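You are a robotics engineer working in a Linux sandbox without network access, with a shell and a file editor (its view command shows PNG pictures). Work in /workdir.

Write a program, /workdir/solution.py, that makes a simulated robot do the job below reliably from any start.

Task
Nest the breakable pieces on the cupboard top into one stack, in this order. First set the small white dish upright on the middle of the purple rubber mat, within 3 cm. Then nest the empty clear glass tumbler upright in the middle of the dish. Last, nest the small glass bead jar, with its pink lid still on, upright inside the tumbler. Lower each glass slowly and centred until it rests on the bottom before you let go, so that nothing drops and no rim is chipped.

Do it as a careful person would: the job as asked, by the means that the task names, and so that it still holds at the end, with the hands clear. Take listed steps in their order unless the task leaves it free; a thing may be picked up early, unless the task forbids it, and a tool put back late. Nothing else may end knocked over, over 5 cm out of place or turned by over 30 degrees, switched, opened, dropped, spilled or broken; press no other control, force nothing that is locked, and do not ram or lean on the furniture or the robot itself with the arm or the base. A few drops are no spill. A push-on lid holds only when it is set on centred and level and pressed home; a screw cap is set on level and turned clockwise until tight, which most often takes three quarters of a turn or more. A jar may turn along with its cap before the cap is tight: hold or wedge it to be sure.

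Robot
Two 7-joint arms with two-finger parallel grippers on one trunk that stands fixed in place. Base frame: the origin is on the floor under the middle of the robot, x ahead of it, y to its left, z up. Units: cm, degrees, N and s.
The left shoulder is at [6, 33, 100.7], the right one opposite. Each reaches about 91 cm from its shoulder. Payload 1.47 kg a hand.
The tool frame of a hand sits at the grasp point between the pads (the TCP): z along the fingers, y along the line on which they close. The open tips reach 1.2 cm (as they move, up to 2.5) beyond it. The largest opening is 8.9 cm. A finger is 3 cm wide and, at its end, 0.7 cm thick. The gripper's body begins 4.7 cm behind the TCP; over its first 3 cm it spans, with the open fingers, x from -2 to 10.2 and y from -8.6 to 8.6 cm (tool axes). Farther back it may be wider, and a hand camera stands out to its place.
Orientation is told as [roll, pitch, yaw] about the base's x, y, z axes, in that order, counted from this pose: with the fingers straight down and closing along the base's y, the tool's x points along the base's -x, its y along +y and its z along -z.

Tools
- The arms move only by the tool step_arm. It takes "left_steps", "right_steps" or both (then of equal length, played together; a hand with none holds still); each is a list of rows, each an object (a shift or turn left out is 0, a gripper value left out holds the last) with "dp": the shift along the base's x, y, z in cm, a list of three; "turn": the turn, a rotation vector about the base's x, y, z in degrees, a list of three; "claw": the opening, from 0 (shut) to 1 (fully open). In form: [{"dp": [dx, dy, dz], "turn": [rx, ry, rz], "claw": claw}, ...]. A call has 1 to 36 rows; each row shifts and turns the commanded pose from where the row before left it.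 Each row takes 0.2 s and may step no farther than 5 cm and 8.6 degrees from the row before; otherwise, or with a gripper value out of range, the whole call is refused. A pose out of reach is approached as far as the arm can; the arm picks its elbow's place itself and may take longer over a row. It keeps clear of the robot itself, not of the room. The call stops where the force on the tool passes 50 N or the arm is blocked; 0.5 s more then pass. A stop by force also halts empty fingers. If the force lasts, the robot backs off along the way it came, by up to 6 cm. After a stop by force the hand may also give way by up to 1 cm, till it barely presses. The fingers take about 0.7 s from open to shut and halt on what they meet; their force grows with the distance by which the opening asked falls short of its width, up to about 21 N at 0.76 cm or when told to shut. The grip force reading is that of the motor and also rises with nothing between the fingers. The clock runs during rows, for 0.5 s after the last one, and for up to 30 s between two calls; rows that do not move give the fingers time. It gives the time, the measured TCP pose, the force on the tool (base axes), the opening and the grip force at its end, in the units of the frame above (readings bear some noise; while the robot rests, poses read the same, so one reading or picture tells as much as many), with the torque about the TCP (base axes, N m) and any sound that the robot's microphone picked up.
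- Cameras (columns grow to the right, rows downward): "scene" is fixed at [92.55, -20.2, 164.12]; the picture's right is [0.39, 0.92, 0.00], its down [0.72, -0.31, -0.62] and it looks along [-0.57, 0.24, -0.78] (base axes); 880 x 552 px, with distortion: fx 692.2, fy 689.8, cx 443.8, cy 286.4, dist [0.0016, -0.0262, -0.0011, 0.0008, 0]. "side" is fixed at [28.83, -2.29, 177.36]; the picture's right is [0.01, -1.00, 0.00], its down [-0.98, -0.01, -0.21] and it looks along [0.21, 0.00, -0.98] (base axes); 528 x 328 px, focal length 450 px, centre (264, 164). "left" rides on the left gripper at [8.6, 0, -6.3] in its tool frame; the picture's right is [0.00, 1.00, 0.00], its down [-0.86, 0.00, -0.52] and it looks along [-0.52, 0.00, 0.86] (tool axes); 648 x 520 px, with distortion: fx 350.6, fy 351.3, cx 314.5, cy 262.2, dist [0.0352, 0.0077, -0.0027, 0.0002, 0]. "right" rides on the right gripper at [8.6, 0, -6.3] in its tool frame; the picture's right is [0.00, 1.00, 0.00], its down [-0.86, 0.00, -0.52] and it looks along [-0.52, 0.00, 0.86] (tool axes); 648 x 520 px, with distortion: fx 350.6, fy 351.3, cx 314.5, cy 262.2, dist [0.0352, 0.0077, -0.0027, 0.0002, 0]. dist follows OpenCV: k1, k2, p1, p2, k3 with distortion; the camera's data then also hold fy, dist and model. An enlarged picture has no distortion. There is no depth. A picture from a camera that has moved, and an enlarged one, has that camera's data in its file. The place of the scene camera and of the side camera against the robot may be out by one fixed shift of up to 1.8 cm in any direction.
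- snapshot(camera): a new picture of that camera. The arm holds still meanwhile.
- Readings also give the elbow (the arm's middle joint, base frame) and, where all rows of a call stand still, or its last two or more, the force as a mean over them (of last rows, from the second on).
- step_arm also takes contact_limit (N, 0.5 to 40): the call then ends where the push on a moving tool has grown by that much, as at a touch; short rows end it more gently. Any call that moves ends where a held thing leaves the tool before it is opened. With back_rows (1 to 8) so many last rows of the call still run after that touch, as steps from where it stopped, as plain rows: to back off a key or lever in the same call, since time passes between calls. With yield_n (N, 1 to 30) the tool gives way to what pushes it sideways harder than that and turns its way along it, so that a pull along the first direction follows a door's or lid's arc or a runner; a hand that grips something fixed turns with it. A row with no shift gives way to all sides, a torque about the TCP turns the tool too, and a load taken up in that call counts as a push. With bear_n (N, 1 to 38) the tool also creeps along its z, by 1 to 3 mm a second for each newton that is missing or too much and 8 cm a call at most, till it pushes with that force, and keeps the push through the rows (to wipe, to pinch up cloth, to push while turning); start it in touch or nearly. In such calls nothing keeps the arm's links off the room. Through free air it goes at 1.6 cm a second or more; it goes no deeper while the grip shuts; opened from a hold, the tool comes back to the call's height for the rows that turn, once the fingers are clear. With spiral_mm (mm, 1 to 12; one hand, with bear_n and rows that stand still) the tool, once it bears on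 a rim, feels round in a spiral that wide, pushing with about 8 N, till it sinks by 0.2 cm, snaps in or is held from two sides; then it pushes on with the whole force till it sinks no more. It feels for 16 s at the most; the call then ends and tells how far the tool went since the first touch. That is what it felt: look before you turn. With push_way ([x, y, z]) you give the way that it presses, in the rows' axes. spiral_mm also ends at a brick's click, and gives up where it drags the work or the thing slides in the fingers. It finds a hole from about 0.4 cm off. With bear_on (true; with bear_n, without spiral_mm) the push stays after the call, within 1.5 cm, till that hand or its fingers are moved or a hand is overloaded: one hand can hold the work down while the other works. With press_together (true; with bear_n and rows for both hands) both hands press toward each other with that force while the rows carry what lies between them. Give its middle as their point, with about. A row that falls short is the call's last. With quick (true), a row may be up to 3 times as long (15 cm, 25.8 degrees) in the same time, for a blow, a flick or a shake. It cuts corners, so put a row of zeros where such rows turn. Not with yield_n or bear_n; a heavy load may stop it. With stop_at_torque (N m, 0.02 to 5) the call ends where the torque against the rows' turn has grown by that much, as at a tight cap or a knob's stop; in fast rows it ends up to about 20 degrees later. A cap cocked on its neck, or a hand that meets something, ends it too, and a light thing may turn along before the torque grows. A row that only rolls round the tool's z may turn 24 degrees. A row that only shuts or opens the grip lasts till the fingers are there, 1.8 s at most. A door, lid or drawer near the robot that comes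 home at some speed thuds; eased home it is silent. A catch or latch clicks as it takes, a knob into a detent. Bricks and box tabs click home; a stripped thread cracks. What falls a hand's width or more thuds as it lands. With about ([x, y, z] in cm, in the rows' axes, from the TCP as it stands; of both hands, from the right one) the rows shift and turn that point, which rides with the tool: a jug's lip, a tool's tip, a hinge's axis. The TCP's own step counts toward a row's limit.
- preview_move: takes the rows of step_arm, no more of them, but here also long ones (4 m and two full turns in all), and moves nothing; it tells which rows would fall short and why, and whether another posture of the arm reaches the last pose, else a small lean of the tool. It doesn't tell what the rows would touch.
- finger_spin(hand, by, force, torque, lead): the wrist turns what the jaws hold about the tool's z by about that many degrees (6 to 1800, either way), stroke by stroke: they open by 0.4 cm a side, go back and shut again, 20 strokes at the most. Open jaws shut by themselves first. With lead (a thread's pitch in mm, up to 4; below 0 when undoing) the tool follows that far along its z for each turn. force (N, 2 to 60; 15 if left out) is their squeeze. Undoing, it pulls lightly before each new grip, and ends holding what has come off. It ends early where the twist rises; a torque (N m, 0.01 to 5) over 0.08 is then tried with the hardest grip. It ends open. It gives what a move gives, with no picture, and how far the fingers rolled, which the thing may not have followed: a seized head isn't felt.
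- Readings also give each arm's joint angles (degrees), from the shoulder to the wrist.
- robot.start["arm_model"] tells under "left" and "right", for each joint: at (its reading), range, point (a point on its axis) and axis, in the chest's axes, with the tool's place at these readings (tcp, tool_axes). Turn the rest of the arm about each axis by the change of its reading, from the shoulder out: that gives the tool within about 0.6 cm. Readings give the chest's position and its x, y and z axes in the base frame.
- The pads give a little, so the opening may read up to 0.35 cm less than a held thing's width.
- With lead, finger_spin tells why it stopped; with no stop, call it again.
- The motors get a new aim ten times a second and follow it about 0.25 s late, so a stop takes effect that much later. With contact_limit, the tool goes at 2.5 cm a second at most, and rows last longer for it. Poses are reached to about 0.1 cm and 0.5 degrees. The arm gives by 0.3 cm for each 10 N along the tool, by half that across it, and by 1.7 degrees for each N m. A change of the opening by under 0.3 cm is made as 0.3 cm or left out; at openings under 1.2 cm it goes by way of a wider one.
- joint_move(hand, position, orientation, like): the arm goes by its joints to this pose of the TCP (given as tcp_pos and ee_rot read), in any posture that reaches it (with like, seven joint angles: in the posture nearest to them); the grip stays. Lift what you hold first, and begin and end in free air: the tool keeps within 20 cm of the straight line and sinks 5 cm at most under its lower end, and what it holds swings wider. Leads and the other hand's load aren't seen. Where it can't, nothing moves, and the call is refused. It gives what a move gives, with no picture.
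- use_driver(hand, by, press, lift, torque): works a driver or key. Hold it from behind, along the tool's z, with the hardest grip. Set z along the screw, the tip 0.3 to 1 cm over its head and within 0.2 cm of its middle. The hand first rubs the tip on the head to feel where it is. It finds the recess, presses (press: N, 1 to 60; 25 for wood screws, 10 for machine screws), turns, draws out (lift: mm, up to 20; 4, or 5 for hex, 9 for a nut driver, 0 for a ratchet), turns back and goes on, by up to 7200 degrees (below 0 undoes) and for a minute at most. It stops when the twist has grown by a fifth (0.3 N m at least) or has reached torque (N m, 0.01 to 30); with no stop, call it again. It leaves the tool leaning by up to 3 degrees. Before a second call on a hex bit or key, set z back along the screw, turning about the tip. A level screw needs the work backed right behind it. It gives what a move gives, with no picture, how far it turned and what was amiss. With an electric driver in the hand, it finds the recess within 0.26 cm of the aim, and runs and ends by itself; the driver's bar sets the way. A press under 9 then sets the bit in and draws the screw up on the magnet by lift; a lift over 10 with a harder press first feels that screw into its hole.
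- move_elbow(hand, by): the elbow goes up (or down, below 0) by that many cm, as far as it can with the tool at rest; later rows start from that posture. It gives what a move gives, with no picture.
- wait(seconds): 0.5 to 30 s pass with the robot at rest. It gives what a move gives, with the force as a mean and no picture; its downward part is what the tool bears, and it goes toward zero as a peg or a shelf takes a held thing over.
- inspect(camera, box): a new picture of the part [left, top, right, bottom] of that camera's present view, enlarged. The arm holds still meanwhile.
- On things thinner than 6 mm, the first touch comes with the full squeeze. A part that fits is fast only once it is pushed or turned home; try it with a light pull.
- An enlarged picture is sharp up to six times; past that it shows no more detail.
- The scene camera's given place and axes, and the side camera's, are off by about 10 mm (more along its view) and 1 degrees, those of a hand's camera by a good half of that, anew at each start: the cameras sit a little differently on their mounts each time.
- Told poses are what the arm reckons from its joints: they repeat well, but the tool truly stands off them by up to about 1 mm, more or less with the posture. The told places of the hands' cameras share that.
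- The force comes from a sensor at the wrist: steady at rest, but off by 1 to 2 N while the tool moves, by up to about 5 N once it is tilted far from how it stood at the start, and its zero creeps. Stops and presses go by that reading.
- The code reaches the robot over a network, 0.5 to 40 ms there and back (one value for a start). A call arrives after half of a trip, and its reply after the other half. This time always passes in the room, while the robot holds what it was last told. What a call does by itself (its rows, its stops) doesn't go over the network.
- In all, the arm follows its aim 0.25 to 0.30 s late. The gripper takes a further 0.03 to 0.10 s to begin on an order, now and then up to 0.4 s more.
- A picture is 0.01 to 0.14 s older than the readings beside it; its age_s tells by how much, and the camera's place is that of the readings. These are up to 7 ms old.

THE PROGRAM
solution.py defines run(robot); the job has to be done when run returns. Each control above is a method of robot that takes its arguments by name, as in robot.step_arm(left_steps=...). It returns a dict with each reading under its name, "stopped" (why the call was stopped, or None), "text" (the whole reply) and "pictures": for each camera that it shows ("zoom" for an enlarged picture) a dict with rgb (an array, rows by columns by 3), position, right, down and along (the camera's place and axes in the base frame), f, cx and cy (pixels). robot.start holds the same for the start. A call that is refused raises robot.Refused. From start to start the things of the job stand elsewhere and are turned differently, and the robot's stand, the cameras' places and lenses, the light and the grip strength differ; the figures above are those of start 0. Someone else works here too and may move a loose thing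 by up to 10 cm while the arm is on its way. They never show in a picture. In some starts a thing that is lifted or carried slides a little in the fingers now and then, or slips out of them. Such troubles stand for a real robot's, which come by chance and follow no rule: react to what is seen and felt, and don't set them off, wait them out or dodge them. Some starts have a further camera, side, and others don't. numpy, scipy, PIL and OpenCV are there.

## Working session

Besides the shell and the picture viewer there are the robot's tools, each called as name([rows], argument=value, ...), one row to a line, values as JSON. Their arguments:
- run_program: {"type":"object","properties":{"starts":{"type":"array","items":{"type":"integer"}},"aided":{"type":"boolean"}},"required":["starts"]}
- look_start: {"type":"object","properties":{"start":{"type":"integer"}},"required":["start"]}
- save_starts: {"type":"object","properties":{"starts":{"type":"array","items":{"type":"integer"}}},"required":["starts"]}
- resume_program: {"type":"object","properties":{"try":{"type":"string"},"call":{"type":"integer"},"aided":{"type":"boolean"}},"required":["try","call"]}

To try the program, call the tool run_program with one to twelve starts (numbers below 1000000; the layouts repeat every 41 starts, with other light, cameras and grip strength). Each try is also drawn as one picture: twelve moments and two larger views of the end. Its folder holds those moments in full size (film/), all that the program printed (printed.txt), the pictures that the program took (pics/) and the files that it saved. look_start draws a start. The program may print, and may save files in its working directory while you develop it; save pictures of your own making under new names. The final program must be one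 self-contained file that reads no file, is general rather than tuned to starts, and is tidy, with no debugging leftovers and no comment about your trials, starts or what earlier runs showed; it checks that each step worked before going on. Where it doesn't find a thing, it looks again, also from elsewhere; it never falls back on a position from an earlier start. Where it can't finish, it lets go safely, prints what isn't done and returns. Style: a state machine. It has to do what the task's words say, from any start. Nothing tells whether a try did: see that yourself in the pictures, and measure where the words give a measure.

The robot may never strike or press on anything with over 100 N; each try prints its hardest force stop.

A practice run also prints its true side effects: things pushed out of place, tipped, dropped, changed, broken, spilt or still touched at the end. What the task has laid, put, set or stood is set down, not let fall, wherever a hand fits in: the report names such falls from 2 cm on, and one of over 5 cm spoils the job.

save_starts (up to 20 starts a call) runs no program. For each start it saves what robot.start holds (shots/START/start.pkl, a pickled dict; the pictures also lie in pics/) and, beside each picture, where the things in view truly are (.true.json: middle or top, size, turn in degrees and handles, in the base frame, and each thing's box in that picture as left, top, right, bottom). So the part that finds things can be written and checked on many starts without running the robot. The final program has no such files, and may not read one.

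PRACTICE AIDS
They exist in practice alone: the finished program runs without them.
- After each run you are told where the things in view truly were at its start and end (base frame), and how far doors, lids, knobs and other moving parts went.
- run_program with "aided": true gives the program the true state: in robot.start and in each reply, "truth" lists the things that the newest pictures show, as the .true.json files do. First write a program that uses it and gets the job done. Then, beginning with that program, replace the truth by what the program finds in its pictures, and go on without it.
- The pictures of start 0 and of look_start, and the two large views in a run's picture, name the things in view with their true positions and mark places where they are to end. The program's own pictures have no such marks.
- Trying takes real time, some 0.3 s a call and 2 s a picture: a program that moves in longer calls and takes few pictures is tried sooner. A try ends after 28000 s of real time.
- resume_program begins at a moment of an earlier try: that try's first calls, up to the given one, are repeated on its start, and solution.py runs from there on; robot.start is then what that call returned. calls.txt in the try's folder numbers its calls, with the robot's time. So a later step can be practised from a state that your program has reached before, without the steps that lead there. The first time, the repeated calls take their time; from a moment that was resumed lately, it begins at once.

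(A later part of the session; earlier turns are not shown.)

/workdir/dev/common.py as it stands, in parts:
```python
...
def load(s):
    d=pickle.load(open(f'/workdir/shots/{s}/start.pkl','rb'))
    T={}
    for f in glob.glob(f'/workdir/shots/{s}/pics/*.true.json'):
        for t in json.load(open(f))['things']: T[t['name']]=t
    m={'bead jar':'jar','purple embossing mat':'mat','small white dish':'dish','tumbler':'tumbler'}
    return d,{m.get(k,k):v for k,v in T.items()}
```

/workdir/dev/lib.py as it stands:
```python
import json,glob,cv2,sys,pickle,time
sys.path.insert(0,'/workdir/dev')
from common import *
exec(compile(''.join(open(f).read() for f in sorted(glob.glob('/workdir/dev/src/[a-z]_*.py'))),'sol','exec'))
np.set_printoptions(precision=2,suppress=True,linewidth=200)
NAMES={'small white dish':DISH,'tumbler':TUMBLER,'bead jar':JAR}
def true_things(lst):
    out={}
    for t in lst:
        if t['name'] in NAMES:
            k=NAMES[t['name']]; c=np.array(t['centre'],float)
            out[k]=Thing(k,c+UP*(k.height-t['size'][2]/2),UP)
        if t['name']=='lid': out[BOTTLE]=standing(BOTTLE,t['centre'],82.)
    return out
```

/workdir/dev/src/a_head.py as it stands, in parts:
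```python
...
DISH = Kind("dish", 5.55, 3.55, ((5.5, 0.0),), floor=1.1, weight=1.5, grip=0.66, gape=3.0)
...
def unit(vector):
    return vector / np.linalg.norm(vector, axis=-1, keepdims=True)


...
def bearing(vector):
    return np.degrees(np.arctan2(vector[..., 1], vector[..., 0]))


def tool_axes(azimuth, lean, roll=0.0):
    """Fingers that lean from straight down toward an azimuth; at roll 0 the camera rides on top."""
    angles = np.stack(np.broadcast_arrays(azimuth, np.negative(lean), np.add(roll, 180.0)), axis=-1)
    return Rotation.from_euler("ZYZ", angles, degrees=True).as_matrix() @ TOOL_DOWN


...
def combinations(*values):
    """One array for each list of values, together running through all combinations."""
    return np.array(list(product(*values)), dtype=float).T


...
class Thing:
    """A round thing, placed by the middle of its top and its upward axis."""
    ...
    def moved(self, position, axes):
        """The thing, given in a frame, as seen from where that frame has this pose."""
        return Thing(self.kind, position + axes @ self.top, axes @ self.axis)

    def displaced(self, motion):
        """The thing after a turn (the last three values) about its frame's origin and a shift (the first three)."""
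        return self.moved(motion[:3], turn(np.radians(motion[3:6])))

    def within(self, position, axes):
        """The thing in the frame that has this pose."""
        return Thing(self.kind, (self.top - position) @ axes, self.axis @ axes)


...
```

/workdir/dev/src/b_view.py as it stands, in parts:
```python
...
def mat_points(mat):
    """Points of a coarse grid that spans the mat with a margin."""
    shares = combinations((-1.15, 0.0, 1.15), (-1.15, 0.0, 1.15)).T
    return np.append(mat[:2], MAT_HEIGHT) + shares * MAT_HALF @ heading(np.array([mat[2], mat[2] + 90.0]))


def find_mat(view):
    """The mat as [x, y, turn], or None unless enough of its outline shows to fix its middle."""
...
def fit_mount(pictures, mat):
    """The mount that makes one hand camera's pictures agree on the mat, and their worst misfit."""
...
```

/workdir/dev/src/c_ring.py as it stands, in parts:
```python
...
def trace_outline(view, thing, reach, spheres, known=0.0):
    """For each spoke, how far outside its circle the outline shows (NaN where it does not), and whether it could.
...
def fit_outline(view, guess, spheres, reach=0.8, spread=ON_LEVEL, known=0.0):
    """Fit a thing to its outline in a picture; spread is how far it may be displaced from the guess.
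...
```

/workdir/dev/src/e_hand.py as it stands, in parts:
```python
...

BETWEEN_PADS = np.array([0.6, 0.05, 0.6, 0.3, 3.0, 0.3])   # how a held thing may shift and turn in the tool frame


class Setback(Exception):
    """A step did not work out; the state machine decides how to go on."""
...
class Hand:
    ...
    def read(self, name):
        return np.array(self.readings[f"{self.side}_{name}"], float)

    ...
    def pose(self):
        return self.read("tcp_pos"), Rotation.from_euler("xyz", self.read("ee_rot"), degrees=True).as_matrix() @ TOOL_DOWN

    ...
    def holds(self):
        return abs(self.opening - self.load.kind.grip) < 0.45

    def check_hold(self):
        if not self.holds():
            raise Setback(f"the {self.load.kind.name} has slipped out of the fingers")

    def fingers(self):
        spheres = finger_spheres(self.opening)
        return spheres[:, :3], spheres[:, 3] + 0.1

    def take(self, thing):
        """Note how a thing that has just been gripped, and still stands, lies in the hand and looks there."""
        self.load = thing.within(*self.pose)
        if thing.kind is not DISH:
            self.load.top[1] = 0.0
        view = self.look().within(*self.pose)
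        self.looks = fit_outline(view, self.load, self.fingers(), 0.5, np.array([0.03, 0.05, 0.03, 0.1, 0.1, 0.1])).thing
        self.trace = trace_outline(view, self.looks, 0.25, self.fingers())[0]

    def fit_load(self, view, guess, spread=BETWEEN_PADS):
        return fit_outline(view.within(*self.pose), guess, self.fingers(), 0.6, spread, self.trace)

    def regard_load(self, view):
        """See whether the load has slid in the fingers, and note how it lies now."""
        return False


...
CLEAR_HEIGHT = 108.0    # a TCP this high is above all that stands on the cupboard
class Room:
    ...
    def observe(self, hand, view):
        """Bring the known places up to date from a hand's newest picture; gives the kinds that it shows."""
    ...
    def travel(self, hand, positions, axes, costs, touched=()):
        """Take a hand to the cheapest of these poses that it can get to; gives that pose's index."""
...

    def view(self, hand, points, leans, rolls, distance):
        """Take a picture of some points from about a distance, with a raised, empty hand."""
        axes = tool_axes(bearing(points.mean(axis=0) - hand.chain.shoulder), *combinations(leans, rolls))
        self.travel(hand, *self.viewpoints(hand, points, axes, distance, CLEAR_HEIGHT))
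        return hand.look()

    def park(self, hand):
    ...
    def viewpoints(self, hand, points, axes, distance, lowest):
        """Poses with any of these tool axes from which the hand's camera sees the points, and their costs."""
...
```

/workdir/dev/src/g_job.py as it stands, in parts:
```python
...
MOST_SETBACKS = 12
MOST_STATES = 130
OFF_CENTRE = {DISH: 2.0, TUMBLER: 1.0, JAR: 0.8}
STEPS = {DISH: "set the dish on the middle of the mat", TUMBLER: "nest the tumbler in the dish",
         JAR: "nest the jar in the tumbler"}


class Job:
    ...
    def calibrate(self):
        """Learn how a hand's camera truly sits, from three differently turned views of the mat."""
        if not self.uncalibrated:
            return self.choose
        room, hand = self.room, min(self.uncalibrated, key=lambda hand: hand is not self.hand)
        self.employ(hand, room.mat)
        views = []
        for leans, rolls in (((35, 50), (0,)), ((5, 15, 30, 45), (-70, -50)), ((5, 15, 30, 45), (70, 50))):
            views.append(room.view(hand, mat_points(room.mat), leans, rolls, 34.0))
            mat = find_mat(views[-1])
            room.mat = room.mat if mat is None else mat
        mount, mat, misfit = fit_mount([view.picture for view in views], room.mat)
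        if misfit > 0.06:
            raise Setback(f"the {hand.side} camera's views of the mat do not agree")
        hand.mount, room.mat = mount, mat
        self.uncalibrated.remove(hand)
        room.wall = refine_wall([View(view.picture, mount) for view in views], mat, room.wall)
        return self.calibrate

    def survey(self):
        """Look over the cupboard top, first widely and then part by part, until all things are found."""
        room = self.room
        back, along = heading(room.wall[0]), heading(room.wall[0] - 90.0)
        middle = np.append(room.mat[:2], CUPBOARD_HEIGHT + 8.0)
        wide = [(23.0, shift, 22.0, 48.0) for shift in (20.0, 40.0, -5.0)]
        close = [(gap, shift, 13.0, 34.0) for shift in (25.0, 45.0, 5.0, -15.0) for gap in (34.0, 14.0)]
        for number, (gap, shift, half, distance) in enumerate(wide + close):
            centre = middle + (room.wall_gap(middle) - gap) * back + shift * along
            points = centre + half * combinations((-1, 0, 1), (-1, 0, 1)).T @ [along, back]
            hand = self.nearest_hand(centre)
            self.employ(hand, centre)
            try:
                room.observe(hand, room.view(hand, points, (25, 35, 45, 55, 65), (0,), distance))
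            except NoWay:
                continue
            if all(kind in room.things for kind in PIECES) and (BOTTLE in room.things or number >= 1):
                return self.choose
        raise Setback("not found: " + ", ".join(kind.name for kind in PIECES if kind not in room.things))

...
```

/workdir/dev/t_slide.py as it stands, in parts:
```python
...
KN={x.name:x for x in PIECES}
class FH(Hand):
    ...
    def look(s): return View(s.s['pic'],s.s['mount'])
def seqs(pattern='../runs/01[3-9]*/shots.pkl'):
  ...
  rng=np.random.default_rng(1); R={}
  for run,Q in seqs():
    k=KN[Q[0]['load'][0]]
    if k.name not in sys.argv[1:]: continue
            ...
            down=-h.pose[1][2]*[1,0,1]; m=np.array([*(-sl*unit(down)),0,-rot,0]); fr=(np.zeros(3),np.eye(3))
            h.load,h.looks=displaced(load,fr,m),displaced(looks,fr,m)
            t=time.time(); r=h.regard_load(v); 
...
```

```bash
cd /workdir/dev; python - <<'E'
import re
p='src/e_hand.py'; s=open(p).read()
s=s.replace('''    def fit_load(self, view, guess, spread=BETWEEN_PADS):
        return fit_outline(view.within(*self.pose), guess, self.fingers(), 0.6, spread, self.trace)

    def regard_load(self, view):
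        """See whether the load has slid in the fingers, and note how it lies now."""
        return False
''','''    def fit_load(self, view, guess):
        return fit_outline(view.within(*self.pose), guess, self.fingers(), 0.6, BETWEEN_PADS, self.trace)

    def regard_load(self, view):
        """See whether the load has slid in the fingers, and note how it lies now."""
        self.check_hold()
        needed = 0.6 * np.isfinite(self.trace).mean()
        best = self.fit_load(view, self.looks)
        if best.support < 1.1 * needed:
            slides = combinations((-0.9, 0, 0.9), (0,), (0, 0.9, 1.8), (0,), (-10, 0, 10), (0,)).T
            best = max((self.fit_load(view, self.looks.displaced(slide)) for slide in slides), key=lambda each: each.support)
        shift, swing = best.thing.top - self.looks.top, best.thing.axis - self.looks.axis
        if best.support <= needed or (np.linalg.norm(shift) < 0.25 and np.linalg.norm(swing) < np.radians(3.5)):
            return False
        print(f"The {self.load.kind.name} has slid in the fingers.")
        self.load, self.looks = Thing(self.load.kind, self.load.top + shift, unit(self.load.axis + swing)), best.thing
        return True
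''')
open(p,'w').write(s)
p='t_slide.py'; s=open(p).read()
s=s.replace("h.load,h.looks=displaced(load,fr,m),displaced(looks,fr,m)","h.load,h.looks=load.displaced(m),looks.displaced(m)")
s=s.replace("for run,Q in seqs():\n    k=KN","lib.print=lambda *a:None\n  for run,Q in seqs('../runs/01[345]*/shots.pkl'):\n    k=KN")
open(p,'w').write(s)
E
(timeout 550 python t_slide.py dish jar > /tmp/s1.txt 2>&1 &  timeout 550 python t_slide.py tumbler > /tmp/s2.txt 2>&1; wait); grep -v "has slid" /tmp/s1.txt /tmp/s2.txt -h
```

```text
013_start32 dish lean22 bias [ 0.    0.02 -0.05]0.2 | f0.0,0.0,0 T0.1,0.1,0 T0.1,0.0,0 T0.1,0.0,0 T0.1,0.0,0 | f0.0,0.0,0 T0.0,-0.0,0 T0.0,-0.1,0 T0.0,-0.0,0 T0.0,-0.0,0 |
014_start0 dish lean22 bias [-0.04  0.03 -0.06]0.2 | f0.0,0.0,0 T0.0,0.0,0 T0.0,0.0,0 T0.0,-0.0,0 T0.0,0.0,0 | f0.0,0.0,0 T0.0,0.0,0 T0.0,0.0,0 T0.0,0.0,0 T0.1,0.0,0 |
014_start0 jar lean40 bias [0.04 0.   0.03]-0.0 | f0.0,0.0,0 T0.1,0.0,0 T0.1,0.1,1 f1.0,0.0,5 T0.5,0.1,3 | f0.0,0.0,0 T0.0,0.0,0 T0.0,0.1,0 f1.0,0.0,5 T0.4,0.1,3 |
014_start32 dish lean22 bias [ 0.02 -0.04 -0.03]0.2 | f0.0,0.0,0 T0.0,0.0,1 T0.0,0.0,1 T0.0,0.0,1 T0.0,-0.0,1 | f0.0,0.0,0 T0.0,-0.1,1 T0.0,-0.1,1 T0.0,-0.1,1 T0.0,-0.1,1 |
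014_start32 jar lean10 bias [ 0.01 -0.04  0.  ]-0.0 | f0.0,0.0,0 T0.0,-0.0,0 T0.0,0.0,0 T0.1,-0.0,1 T0.2,0.1,1 | f0.0,0.0,0 T0.2,0.0,1 T0.1,0.0,1 f0.9,0.0,5 T0.2,0.1,0 |
015_start1 dish lean22 bias [-0.04 -0.02 -0.08]0.0 | f0.0,0.0,0 T0.0,-0.0,0 T0.0,-0.0,0 T0.0,-0.0,0 T0.0,-0.0,0 | f0.0,0.0,0 T0.0,-0.0,0 T0.0,-0.0,0 T0.0,-0.0,0 T0.0,-0.0,0 |
015_start1 jar lean50 bias [0.03 0.09 0.02]-0.0 | f0.0,0.0,0 T0.1,-0.0,0 T0.1,0.0,0 f1.0,-0.0,5 T1.1,0.1,7 | f0.0,0.0,0 T0.1,-0.0,0 T0.1,0.0,0 f1.0,-0.0,5 T1.1,0.1,7 |
015_start10 dish lean22 bias [-0.04 -0.04 -0.07]0.3 | f0.0,0.0,0 T0.0,-0.0,0 T0.0,-0.0,0 T0.0,-0.0,0 T0.0,0.0,0 | f0.0,0.0,0 T0.0,-0.1,0 T0.0,-0.1,0 T0.0,-0.1,0 T0.0,-0.0,0 |
015_start10 jar lean0 bias [ 0.    0.28 -0.02]0.0 | f0.0,0.0,0 T0.1,0.0,0 T0.1,0.0,0 T0.0,-0.0,0 T0.2,0.1,1 | f0.0,0.0,0 T0.1,0.0,0 T0.1,0.0,0 T0.0,-0.0,0 T0.2,0.1,1 |
015_start11 dish lean22 bias [-0.09  0.03 -0.09]0.1 | f0.0,0.0,0 T0.0,-0.0,0 T0.1,-0.0,0 T0.0,-0.0,0 T0.1,-0.0,0 | f0.0,0.0,0 T0.1,0.0,0 T0.0,-0.0,0 T0.0,-0.0,0 T0.1,-0.0,0 |
015_start11 jar lean40 bias [ 0.01  0.03 -0.  ]-0.0 | f0.0,0.0,0 T0.0,0.0,0 T0.0,0.1,0 f1.0,0.0,5 T0.6,0.1,4 | f0.0,0.0,0 T0.1,0.1,1 T0.1,0.1,1 f1.0,0.0,5 T0.7,0.1,4 |
015_start2 dish lean22 bias [-0.02  0.05 -0.06]0.2 | f0.0,0.0,0 T0.1,0.0,0 T0.1,0.0,0 T0.0,0.0,0 T0.1,0.0,0 | f0.0,0.0,0 T0.1,0.0,0 T0.1,0.0,0 T0.1,0.0,0 T0.1,0.1,1 |
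015_start2 jar lean60 bias [-0.    0.04 -0.02]0.0 | f0.0,0.0,0 T0.0,0.0,0 T0.1,0.1,0 f0.9,-0.0,5 T1.6,0.1,10 | f0.0,0.0,0 T0.1,0.0,0 T0.1,0.0,0 f0.9,-0.0,5 T1.6,0.1,10 |
015_start3 dish lean22 bias [-0.02 -0.03 -0.03]0.1 | f0.0,0.0,0 T0.0,0.0,0 T0.0,0.0,0 T0.0,0.0,0 T0.0,0.0,0 | f0.0,0.0,0 T0.0,-0.0,0 T0.0,-0.0,0 T0.0,-0.0,0 T0.0,-0.0,0 |
015_start3 jar lean20 bias [ 0.01 -0.05 -0.01]0.0 | f0.0,0.0,0 T0.1,0.0,1 T0.0,0.0,1 f1.0,0.0,5 T0.4,0.1,2 | f0.0,0.0,0 T0.4,0.0,3 T0.4,0.1,3 f1.0,0.0,5 T0.2,0.1,1 |
015_start4 dish lean22 bias [ 0.04  0.08 -0.  ]0.2 | f0.0,0.0,0 T0.0,-0.0,0 T0.0,-0.0,0 T0.0,-0.0,0 T0.0,-0.0,0 | f0.0,0.0,0 T0.0,-0.0,1 T0.0,-0.0,1 T0.0,-0.0,1 T0.0,-0.1,1 |
015_start4 jar lean10 bias [ 0.03 -0.08  0.02]-0.0 | f0.0,0.0,0 T0.1,0.0,0 T0.1,0.0,0 T0.1,-0.0,0 T0.3,0.1,2 | f0.0,0.0,0 T0.1,0.0,1 T0.1,0.1,1 f0.9,0.0,5 T0.2,0.1,1 |
015_start5 dish lean22 bias [-0.02 -0.13 -0.02]0.1 | f0.0,0.0,0 T0.0,-0.0,0 T0.0,-0.0,0 T0.0,-0.0,0 T0.0,0.0,0 | f0.0,0.0,0 T0.0,0.0,0 T0.1,0.0,0 T0.0,0.0,0 T0.0,0.0,0 |
015_start5 jar lean20 bias [ 0.03 -0.12  0.02]-0.0 | f0.0,0.0,0 T0.2,0.0,1 T0.2,0.0,1 f1.0,0.0,5 T0.7,0.1,4 | f0.0,0.0,0 T0.1,0.0,1 T0.2,0.1,1 f1.0,0.0,5 T0.7,0.1,4 |
015_start7 dish lean22 bias [-0.01  0.08 -0.07]0.3 | f0.0,0.0,0 T0.0,0.0,0 T0.0,0.0,0 T0.0,-0.0,0 T0.0,-0.0,0 | f0.0,0.0,0 T0.0,0.0,0 T0.0,0.0,0 T0.0,0.0,0 T0.0,0.0,0 |
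015_start7 jar lean40 bias [0.02 0.08 0.01]-0.0 | f0.0,0.0,0 T0.1,0.0,0 T0.1,0.0,0 f1.0,0.0,5 T0.9,-0.0,6 | f0.0,0.0,0 T0.1,-0.0,0 T0.1,0.0,1 f1.0,0.0,5 T0.4,-0.1,3 |
015_start9 dish lean22 bias [-0.12 -0.1  -0.09]-0.1 | f0.0,0.0,0 T0.0,-0.0,0 T0.0,-0.0,0 T0.0,-0.0,0 T0.0,0.0,0 | f0.0,0.0,0 T0.1,-0.0,0 T0.1,-0.0,0 T0.0,-0.0,0 T0.1,0.0,0 |
015_start9 jar lean30 bias [-0.01 -0.03 -0.03]0.0 | f0.0,0.0,0 T0.1,0.0,1 T0.1,0.1,1 f1.0,0.0,5 T0.6,0.1,4 | f0.0,0.0,0 T0.2,0.1,1 T0.2,0.1,2 T0.5,0.1,4 T0.6,0.1,4 |
('dish', 0, 0) detected 0.00 side [0. 0. 0.] z [0. 0. 0.] tilt [0. 0. 0.] t 0.03
('dish', 0.4, 0) detected 1.00 side [0.03 0.06 0.08] z [0.01 0.05 0.1 ] tilt [0.25 0.53 0.82] t 0.90
('dish', 1.0, 0) detected 1.00 side [0.04 0.05 0.08] z [0.02 0.05 0.11] tilt [0.25 0.52 0.83] t 0.91
('dish', 0, 5) detected 1.00 side [0.03 0.05 0.06] z [0.02 0.05 0.1 ] tilt [0.24 0.5  0.8 ] t 0.81
('dish', 0.5, -10) detected 1.00 side [0.04 0.07 0.11] z [0.01 0.05 0.1 ] tilt [0.27 0.57 0.81] t 0.92
('jar', 0, 0) detected 0.00 side [0. 0. 0.] z [0. 0. 0.] tilt [0. 0. 0.] t 0.03
('jar', 0.4, 0) detected 1.00 side [0.08 0.16 0.41] z [0.02 0.05 0.06] tilt [0.42 1.33 2.8 ] t 0.03
('jar', 1.0, 0) detected 1.00 side [0.09 0.19 0.38] z [0.05 0.08 0.1 ] tilt [0.48 1.27 2.73] t 0.03
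('jar', 0, 5) detected 0.23 side [0.96 0.96 0.97] z [0.02 0.04 0.08] tilt [5. 5. 5.] t 0.03
('jar', 0.5, -10) detected 1.00 side [0.52 1.14 1.62] z [0.1  0.13 0.14] tilt [ 3.33  7.16 10.1 ] t 0.03
013_start32 tumbler lean0 bias [ 0.    0.01 -0.06]0.0 | f0.0,0.0,0 T0.0,-0.0,0 T0.0,-0.1,0 T0.2,-0.1,1 T0.0,-0.1,0 | f0.0,0.0,0 T0.0,-0.0,0 T0.0,-0.1,0 T0.2,-0.0,1 T0.0,-0.0,0 |
014_start0 tumbler lean0 bias [0.01 0.02 0.01]-0.0 | f0.0,0.0,0 T0.0,0.0,0 T0.0,-0.0,0 T0.0,-0.0,0 T0.0,-0.0,0 | f0.0,0.0,0 T0.1,0.0,0 T0.2,-0.2,2 T0.1,0.0,0 T0.0,0.1,0 |
014_start32 tumbler lean0 bias [ 0.01  0.02 -0.06]0.0 | f0.0,0.0,0 T0.0,-0.0,0 T0.0,-0.0,0 T0.1,-0.0,1 T0.0,-0.0,0 | f0.0,0.0,0 T0.4,-0.0,2 T0.1,-0.0,0 T0.3,0.0,1 T0.4,-0.0,1 |
014_start32 tumbler lean40 bias [ 0.   -0.04  0.01]0.0 | f0.0,0.0,0 T0.0,0.0,0 T0.0,0.0,0 f0.6,0.0,5 T1.1,0.0,7 | f0.0,0.0,0 T0.1,-0.0,1 T0.2,-0.0,1 f0.6,0.0,5 T0.9,-0.0,6 |
015_start1 tumbler lean10 bias [ 0.01  0.03 -0.  ]0.0 | f0.0,0.0,0 T0.1,0.0,1 T0.2,-0.1,1 T0.6,0.3,4 T0.0,-0.1,0 | f0.0,0.0,0 T0.1,0.1,1 T1.3,-0.4,8 T0.7,0.3,4 T0.3,-0.1,2 |
015_start10 tumbler lean0 bias [ 0.   -0.09  0.03]0.0 | f0.0,0.0,0 T0.0,-0.0,0 T0.0,-0.0,0 f0.6,0.0,5 T0.0,-0.0,0 | f0.0,0.0,0 T0.2,-0.0,1 T1.0,-0.4,7 T0.6,0.1,3 T0.9,-0.5,6 |
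015_start11 tumbler lean0 bias [0.02 0.08 0.02]0.0 | f0.0,0.0,0 T0.0,-0.0,0 T0.0,-0.0,0 T0.3,0.0,1 T0.0,-0.0,0 | f0.0,0.0,0 T0.1,-0.0,0 T0.2,-0.0,1 T0.2,-0.0,1 T0.2,-0.0,1 |
015_start2 tumbler lean10 bias [ 0.02  0.01 -0.04]-0.0 | f0.0,0.0,0 T0.2,-0.1,1 T0.1,-0.0,0 T0.2,0.0,1 T1.6,-0.4,9 | f0.0,0.0,0 T0.1,0.0,0 T0.1,0.0,1 T0.4,0.1,2 T0.0,0.0,0 |
015_start3 tumbler lean40 bias [-0.01 -0.13  0.02]0.0 | f0.0,0.0,0 T0.0,0.0,0 T0.0,0.0,0 f0.6,0.0,5 T0.7,0.1,5 | f0.0,0.0,0 T0.0,0.0,0 T0.0,0.0,0 f0.6,0.0,5 T0.6,0.1,4 |
015_start4 tumbler lean50 bias [-0.03 -0.06 -0.01]-0.0 | f0.0,0.0,0 T0.0,-0.1,0 T0.0,-0.1,0 f0.7,0.0,5 T1.0,0.0,7 | f0.0,0.0,0 T0.0,-0.1,0 T0.0,-0.1,0 f0.7,0.0,5 T1.1,0.0,8 |
015_start5 tumbler lean10 bias [ 0.01  0.01 -0.  ]0.0 | f0.0,0.0,0 T0.1,0.0,0 T0.0,0.0,0 T0.0,0.0,0 T0.1,0.0,0 | f0.0,0.0,0 T0.0,0.1,0 T0.1,0.1,0 T0.0,0.0,0 T0.0,0.1,0 |
015_start7 tumbler lean50 bias [-0.02  0.03  0.  ]-0.0 | f0.0,0.0,0 T0.0,-0.0,0 T0.0,0.0,0 f0.7,0.0,5 T1.1,0.1,8 | f0.0,0.0,0 T0.1,-0.0,1 T0.1,-0.0,1 f0.7,0.0,5 T1.3,0.1,10 |
015_start9 tumbler lean50 bias [-0.03  0.01  0.  ]-0.0 | f0.0,0.0,0 T0.0,0.1,0 T0.1,0.1,0 f0.7,0.0,5 T1.3,0.1,9 | f0.0,0.0,0 T0.0,-0.0,0 T0.0,-0.0,0 f0.7,0.0,5 T1.4,-0.0,9 |
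('tumbler', 0, 0) detected 0.00 side [0. 0. 0.] z [0. 0. 0.] tilt [0. 0. 0.] t 0.03
('tumbler', 0.4, 0) detected 1.00 side [0.04 0.15 0.4 ] z [0.03 0.06 0.09] tilt [0.15 0.81 1.59] t 0.77
('tumbler', 1.0, 0) detected 1.00 side [0.05 0.19 1.34] z [0.04 0.16 0.44] tilt [0.23 1.42 8.18] t 0.75
('tumbler', 0, 5) detected 0.58 side [0.58 0.66 0.7 ] z [0.03 0.11 0.33] tilt [3.52 5.   5.  ] t 0.75
('tumbler', 0.5, -10) detected 1.00 side [0.35 1.32 1.56] z [0.04 0.12 0.47] tilt [1.65 9.13 9.51] t 0.73
```

```bash
cd /workdir/dev; cat > t_take.py <<'E'
from t_slide import *
for kn in ('dish','tumbler','jar'):
  R=[]
  for run,Q in seqs('../runs/01[3456]*/shots.pkl'):
    k=KN[Q[0]['load'][0]]
    if k.name!=kn: continue
    h=FH(); h.s=Q[0]; load=Thing(k,*Q[0]['load'][1:]); view=h.look().within(*h.pose); row=[]
    for dx in (0,1.0,-1.0,2.0):
        g=load.moved(h.pose[1].T@(unit(h.pose[1][:,0]*[1,1,0])*dx),np.eye(3))
        s=fit_outline(view,g,h.fingers(),0.5,np.array([0.03, 0.05, 0.03, 0.1, 0.1, 0.1])); row+=[s.support/max(s.in_sight,1e-3)]
        if dx==0: row+=[s.in_sight]
    R.append(row)
  R=np.array(R); print(kn); print(np.sort(R,axis=0).T)
E
timeout 500 python t_take.py
```

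```text
dish
[[0.72 0.76 0.78 0.78 0.82 0.82 0.83 0.85 0.93 0.93 0.93 0.99]
 [0.75 0.75 0.75 0.75 0.75 0.75 0.76 0.77 0.77 0.78 0.78 0.78]
 [0.1  0.1  0.11 0.12 0.14 0.14 0.15 0.15 0.15 0.16 0.17 0.27]
 [0.11 0.12 0.13 0.13 0.15 0.17 0.17 0.18 0.19 0.2  0.2  0.22]
 [0.   0.05 0.08 0.09 0.1  0.11 0.11 0.12 0.12 0.14 0.15 0.21]]
tumbler
[[0.33 0.45 0.46 0.49 0.51 0.56 0.65 0.69 0.7  0.7  0.73 0.79 0.8 ]
 [0.32 0.47 0.48 0.54 0.55 0.56 0.56 0.57 0.57 0.59 0.66 0.7  0.72]
 [0.   0.09 0.1  0.11 0.12 0.18 0.18 0.18 0.19 0.25 0.26 0.32 0.37]
 [0.   0.   0.   0.   0.   0.   0.   0.   0.12 0.13 0.13 0.15 0.24]
 [0.   0.   0.   0.   0.05 0.05 0.06 0.06 0.08 0.09 0.15 0.16 0.2 ]]
jar
[[0.   0.09 0.1  0.11 0.13 0.31 0.4  0.88 0.95 0.95 0.97 0.98 0.99 0.99 1.   1.   1.   1.   1.   1.   1.   1.   1.  ]
 [0.71 0.83 0.84 0.86 0.89 0.89 0.9  0.9  0.9  0.91 0.91 0.91 0.92 0.92 0.92 0.92 0.93 0.93 0.93 0.95 0.96 0.96 0.96]
 [0.   0.   0.   0.   0.   0.04 0.04 0.06 0.07 0.07 0.08 0.08 0.08 0.09 0.09 0.09 0.11 0.12 0.12 0.15 0.16 0.17 0.25]
 [0.   0.   0.03 0.05 0.08 0.09 0.09 0.09 0.1  0.1  0.11 0.12 0.12 0.14 0.15 0.15 0.15 0.16 0.17 0.19 0.29 0.43 0.98]
 [0.   0.   0.   0.   0.   0.   0.   0.   0.   0.   0.   0.   0.   0.   0.   0.   0.02 0.06 0.07 0.08 0.09 0.09 0.18]]
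```

```bash
cd /workdir/dev; cat probe.py; cat > t_take2.py <<'E'
from t_slide import *
for run,Q in seqs('../runs/01[3456]*/shots.pkl'):
    k=KN[Q[0]['load'][0]]
    if k.name=='dish': continue
    h=FH(); h.s=Q[0]; load=Thing(k,*Q[0]['load'][1:]); view=h.look().within(*h.pose); row=[]
    s=fit_outline(view,load,h.fingers(),0.5,np.array([0.03, 0.05, 0.03, 0.1, 0.1, 0.1]))
    s2=fit_outline(view,load,h.fingers(),0.8,np.array([.5, 0.5, 0.03, 0.1, 0.1, 0.1]))
    if s.support<.5*s.in_sight: print(run,k.name,Q[0]['n'],Q[0]['state'],'%.2f %.2f'%(s.support,s.in_sight),s.thing.top-load.top,'%.2f'%s2.support,s2.thing.top-load.top, 'lean %.0f'%np.degrees(np.arccos(-h.pose[1][2,2])))
E
timeout 500 python t_take2.py
```

```text
_MAXCALLS = 70
def _probe(self):
    room = self.room
    _J[1] = 'probe'
    views = [View(self.robot.start["pictures"][name]) for name in ("left", "right", "scene")]
    mat = next(m for m in map(find_mat, views) if m is not None)
    room.mat, room.wall = mat, find_wall(views, mat, np.array([h.chain.shoulder for h in self.hands]))
    for k in PIECES:
        if _tt(k): room.things[k] = standing(k, _tt(k)[0], 82.0)
    if 'lid' in _T: room.things[BOTTLE] = standing(BOTTLE, _T['lid']['centre'], 82.0)
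    kind = self.kind = JAR if JAR in room.things else TUMBLER
    thing = room.things[kind]; goal = standing(kind, mat, MAT_HEIGHT); self.aside = True; self.origins[kind] = goal
    rated = {hand: rated_grasps(room, hand, thing, goal, ()) for hand in self.hands}
    hand = min(rated, key=lambda hand: rated[hand].costs.min()); grasps = rated[hand]
    room.park(room.other(hand)); self.employ(hand, thing.top); hand.set_opening(kind.gape)
    i = room.travel(hand, thing.top + grasps.offsets - 5 * grasps.entries, grasps.axes, grasps.costs)
    hand.look(); room.things[kind] = thing = standing(kind, _tt(kind)[0], 82.0)
    hand.go(thing.top + grasps.offsets[i] - 5 * grasps.entries[i], grasps.axes[i], 2.0)
    hand.go(thing.top + grasps.offsets[i], grasps.axes[i], 1.5, contact_limit=4.0)
    hand.set_opening(kind.grip - 1.0, rows=3); room.things.pop(kind); hand.take(thing)
    p, ax = hand.pose; hand.go(p + LIFT * UP, ax, 0.8); hand.look()
    self.carry(); p, ax = hand.pose; hand.go(p + 9 * UP, ax, 2.0); hand.look(); hand.go(p, ax, 0.8)
    if _J[2].last: print('in hand at the end', _J[2].last[1], [l for l in _LOG if 'TRUE' in l][1:])
def _run(self):
    try: _probe(self)
    except Exception as e: print('probe ended:', repr(e), [l for l in _LOG if 'TRUE' in l][1:])
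Job.run = _run
014_start0 tumbler 101 grip 0.24 0.72 [0.01 0.02 0.01] 0.22 [ 0.08 -0.14  0.01] lean 0
015_start11 tumbler 76 grip 0.26 0.57 [0.02 0.08 0.02] 0.29 [ 0.03  0.26 -0.03] lean 0
015_start2 tumbler 79 grip 0.22 0.48 [ 0.02  0.01 -0.04] 0.28 [ 0.08  0.14 -0.04] lean 10
015_start5 tumbler 95 grip 0.34 0.70 [ 0.01  0.01 -0.  ] 0.34 [ 0.05  0.   -0.02] lean 10
016_start41 jar 10 probe 0.11 0.89 [-0.01 -0.07 -0.01] 0.32 [-0.52 -0.69 -0.01] lean 20
016_start44 jar 10 probe 0.09 0.93 [-0.   -0.05 -0.  ] 0.65 [-0.58 -0.69 -0.08] lean 20
016_start45 jar 10 probe 0.00 0.90 [0. 0. 0.] 0.33 [-0.79 -0.08 -0.02] lean 10
016_start48 jar 10 probe 0.28 0.91 [ 0.07 -0.11  0.07] 0.90 [ 0.54 -0.11  0.06] lean 40
016_start54 jar 10 probe 0.35 0.89 [-0.04 -0.28 -0.05] 0.85 [-0.47 -0.32  0.04] lean 20
016_start55 jar 10 probe 0.08 0.96 [-0.   -0.   -0.01] 0.36 [-0.99  0.29 -0.01] lean 30
016_start56 jar 10 probe 0.10 0.92 [0.02 0.01 0.02] 0.69 [0.52 0.88 0.05] lean 30
```

```bash
cd /workdir/dev; python - <<'E'
def sub(p,a,b):
    s=open(p).read(); assert s.count(a)==1,(p,a,s.count(a)); open(p,'w').write(s.replace(a,b))
e='src/e_hand.py'; g='src/g_job.py'
sub(e,'''        self.load = thing.within(*self.pose)
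        if thing.kind is not DISH:
            self.load.top[1] = 0.0
        view = self.look().within(*self.pose)
        self.looks = fit_outline(view, self.load, self.fingers(), 0.5, np.array([0.03, 0.05, 0.03, 0.1, 0.1, 0.1])).thing
        self.trace = trace_outline(view, self.looks, 0.25, self.fingers())[0]
''','''        load, view = thing.within(*self.pose), self.look().within(*self.pose)
        if thing.kind is not DISH:
            load.top[1] = 0.0
        sighting = fit_outline(view, load, self.fingers(), 0.5, JUST_GRIPPED)
        if not fits_grip(self.opening, thing.kind) or sighting.support < 0.22 * sighting.in_sight:
            raise Setback(f"the {thing.kind.name} does not lie between the fingers as it should")
        self.load, self.looks = load, sighting.thing
        self.trace = trace_outline(view, self.looks, 0.25, self.fingers())[0]
''')
sub(e,'''        return abs(self.opening - self.load.kind.grip) < 0.45
''','''        return self.load is not None and fits_grip(self.opening, self.load.kind)
''')
sub(e,'''BETWEEN_PADS = np.array([0.6, 0.05, 0.6, 0.3, 3.0, 0.3])   # how a held thing may shift and turn in the tool frame

''','''JUST_GRIPPED = np.array([0.03, 0.05, 0.03, 0.1, 0.1, 0.1])   # how a held thing may shift and turn in the tool frame
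BETWEEN_PADS = np.array([0.6, 0.05, 0.6, 0.3, 3.0, 0.3])


def fits_grip(opening, kind):
    return abs(opening - kind.grip) < 0.45

''')
sub(e,'''    def view(self, hand, points, leans, rolls, distance):
        """Take a picture of some points from about a distance, with a raised, empty hand."""
        axes = tool_axes(bearing(points.mean(axis=0) - hand.chain.shoulder), *combinations(leans, rolls))
        self.travel(hand, *self.viewpoints(hand, points, axes, distance, CLEAR_HEIGHT))
        return hand.look()
''','''    def views(self, hand, points, stances, distance=34.0):
        """Pictures of some points by a raised, empty hand: one for each stance (leans, rolls) that it can get to."""
        for stance in stances:
            axes = tool_axes(bearing(points.mean(axis=0) - hand.chain.shoulder), *combinations(*stance))
            try:
                self.travel(hand, *self.viewpoints(hand, points, axes, distance, CLEAR_HEIGHT))
            except NoWay:
                continue
            yield hand.look()
''')
sub(g,'''        views = []
        for leans, rolls in (((35, 50), (0,)), ((5, 15, 30, 45), (-70, -50)), ((5, 15, 30, 45), (70, 50))):
            views.append(room.view(hand, mat_points(room.mat), leans, rolls, 34.0))
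            mat = find_mat(views[-1])
            room.mat = room.mat if mat is None else mat
        mount, mat, misfit = fit_mount([view.picture for view in views], room.mat)
''','''        views = [view for view in room.views(hand, mat_points(room.mat), CALIBRATING) if room.sees_mat(view)]
        if len(views) < 2:
            raise Setback(f"the {hand.side} camera got no good views of the mat")
        mount, mat, misfit = fit_mount([view.picture for view in views], room.mat)
''')
sub(g,'''            try:
                room.observe(hand, room.view(hand, points, (25, 35, 45, 55, 65), (0,), distance))
            except NoWay:
                continue
''','''            for view in room.views(hand, points, SURVEYING, distance):
                room.observe(hand, view)
''')
sub(g,'''MOST_STATES = 130
''','''MOST_STATES = 130
CALIBRATING = (((35, 50), (0,)), ((5, 15, 30, 45), (-70, -50)), ((5, 15, 30, 45), (70, 50)))   # stances of the hand
SURVEYING = (((25, 35, 45, 55, 65), (0,)),)
CHECKING = (((15, 30, 45), (-30, 0, 30)), ((15, 30, 45), (-70, -50)), ((15, 30, 45), (70, 50)))
''')
open('/tmp/ok','w')
E
grep -n "room.view\|self.view(" src/*
```

```text
src/g_job.py:101:        views = [view for view in room.views(hand, mat_points(room.mat), CALIBRATING) if room.sees_mat(view)]
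src/g_job.py:124:            for view in room.views(hand, points, SURVEYING, distance):
src/g_job.py:178:            view = room.view(hand, points, leans, rolls, 34.0)
src/g_job.py:259:            room.travel(hand, *room.viewpoints(hand, points, axes, distance, lowest))
src/g_job.py:311:            view = room.view(hand, mat_points(room.mat), leans, rolls, 34.0)
```

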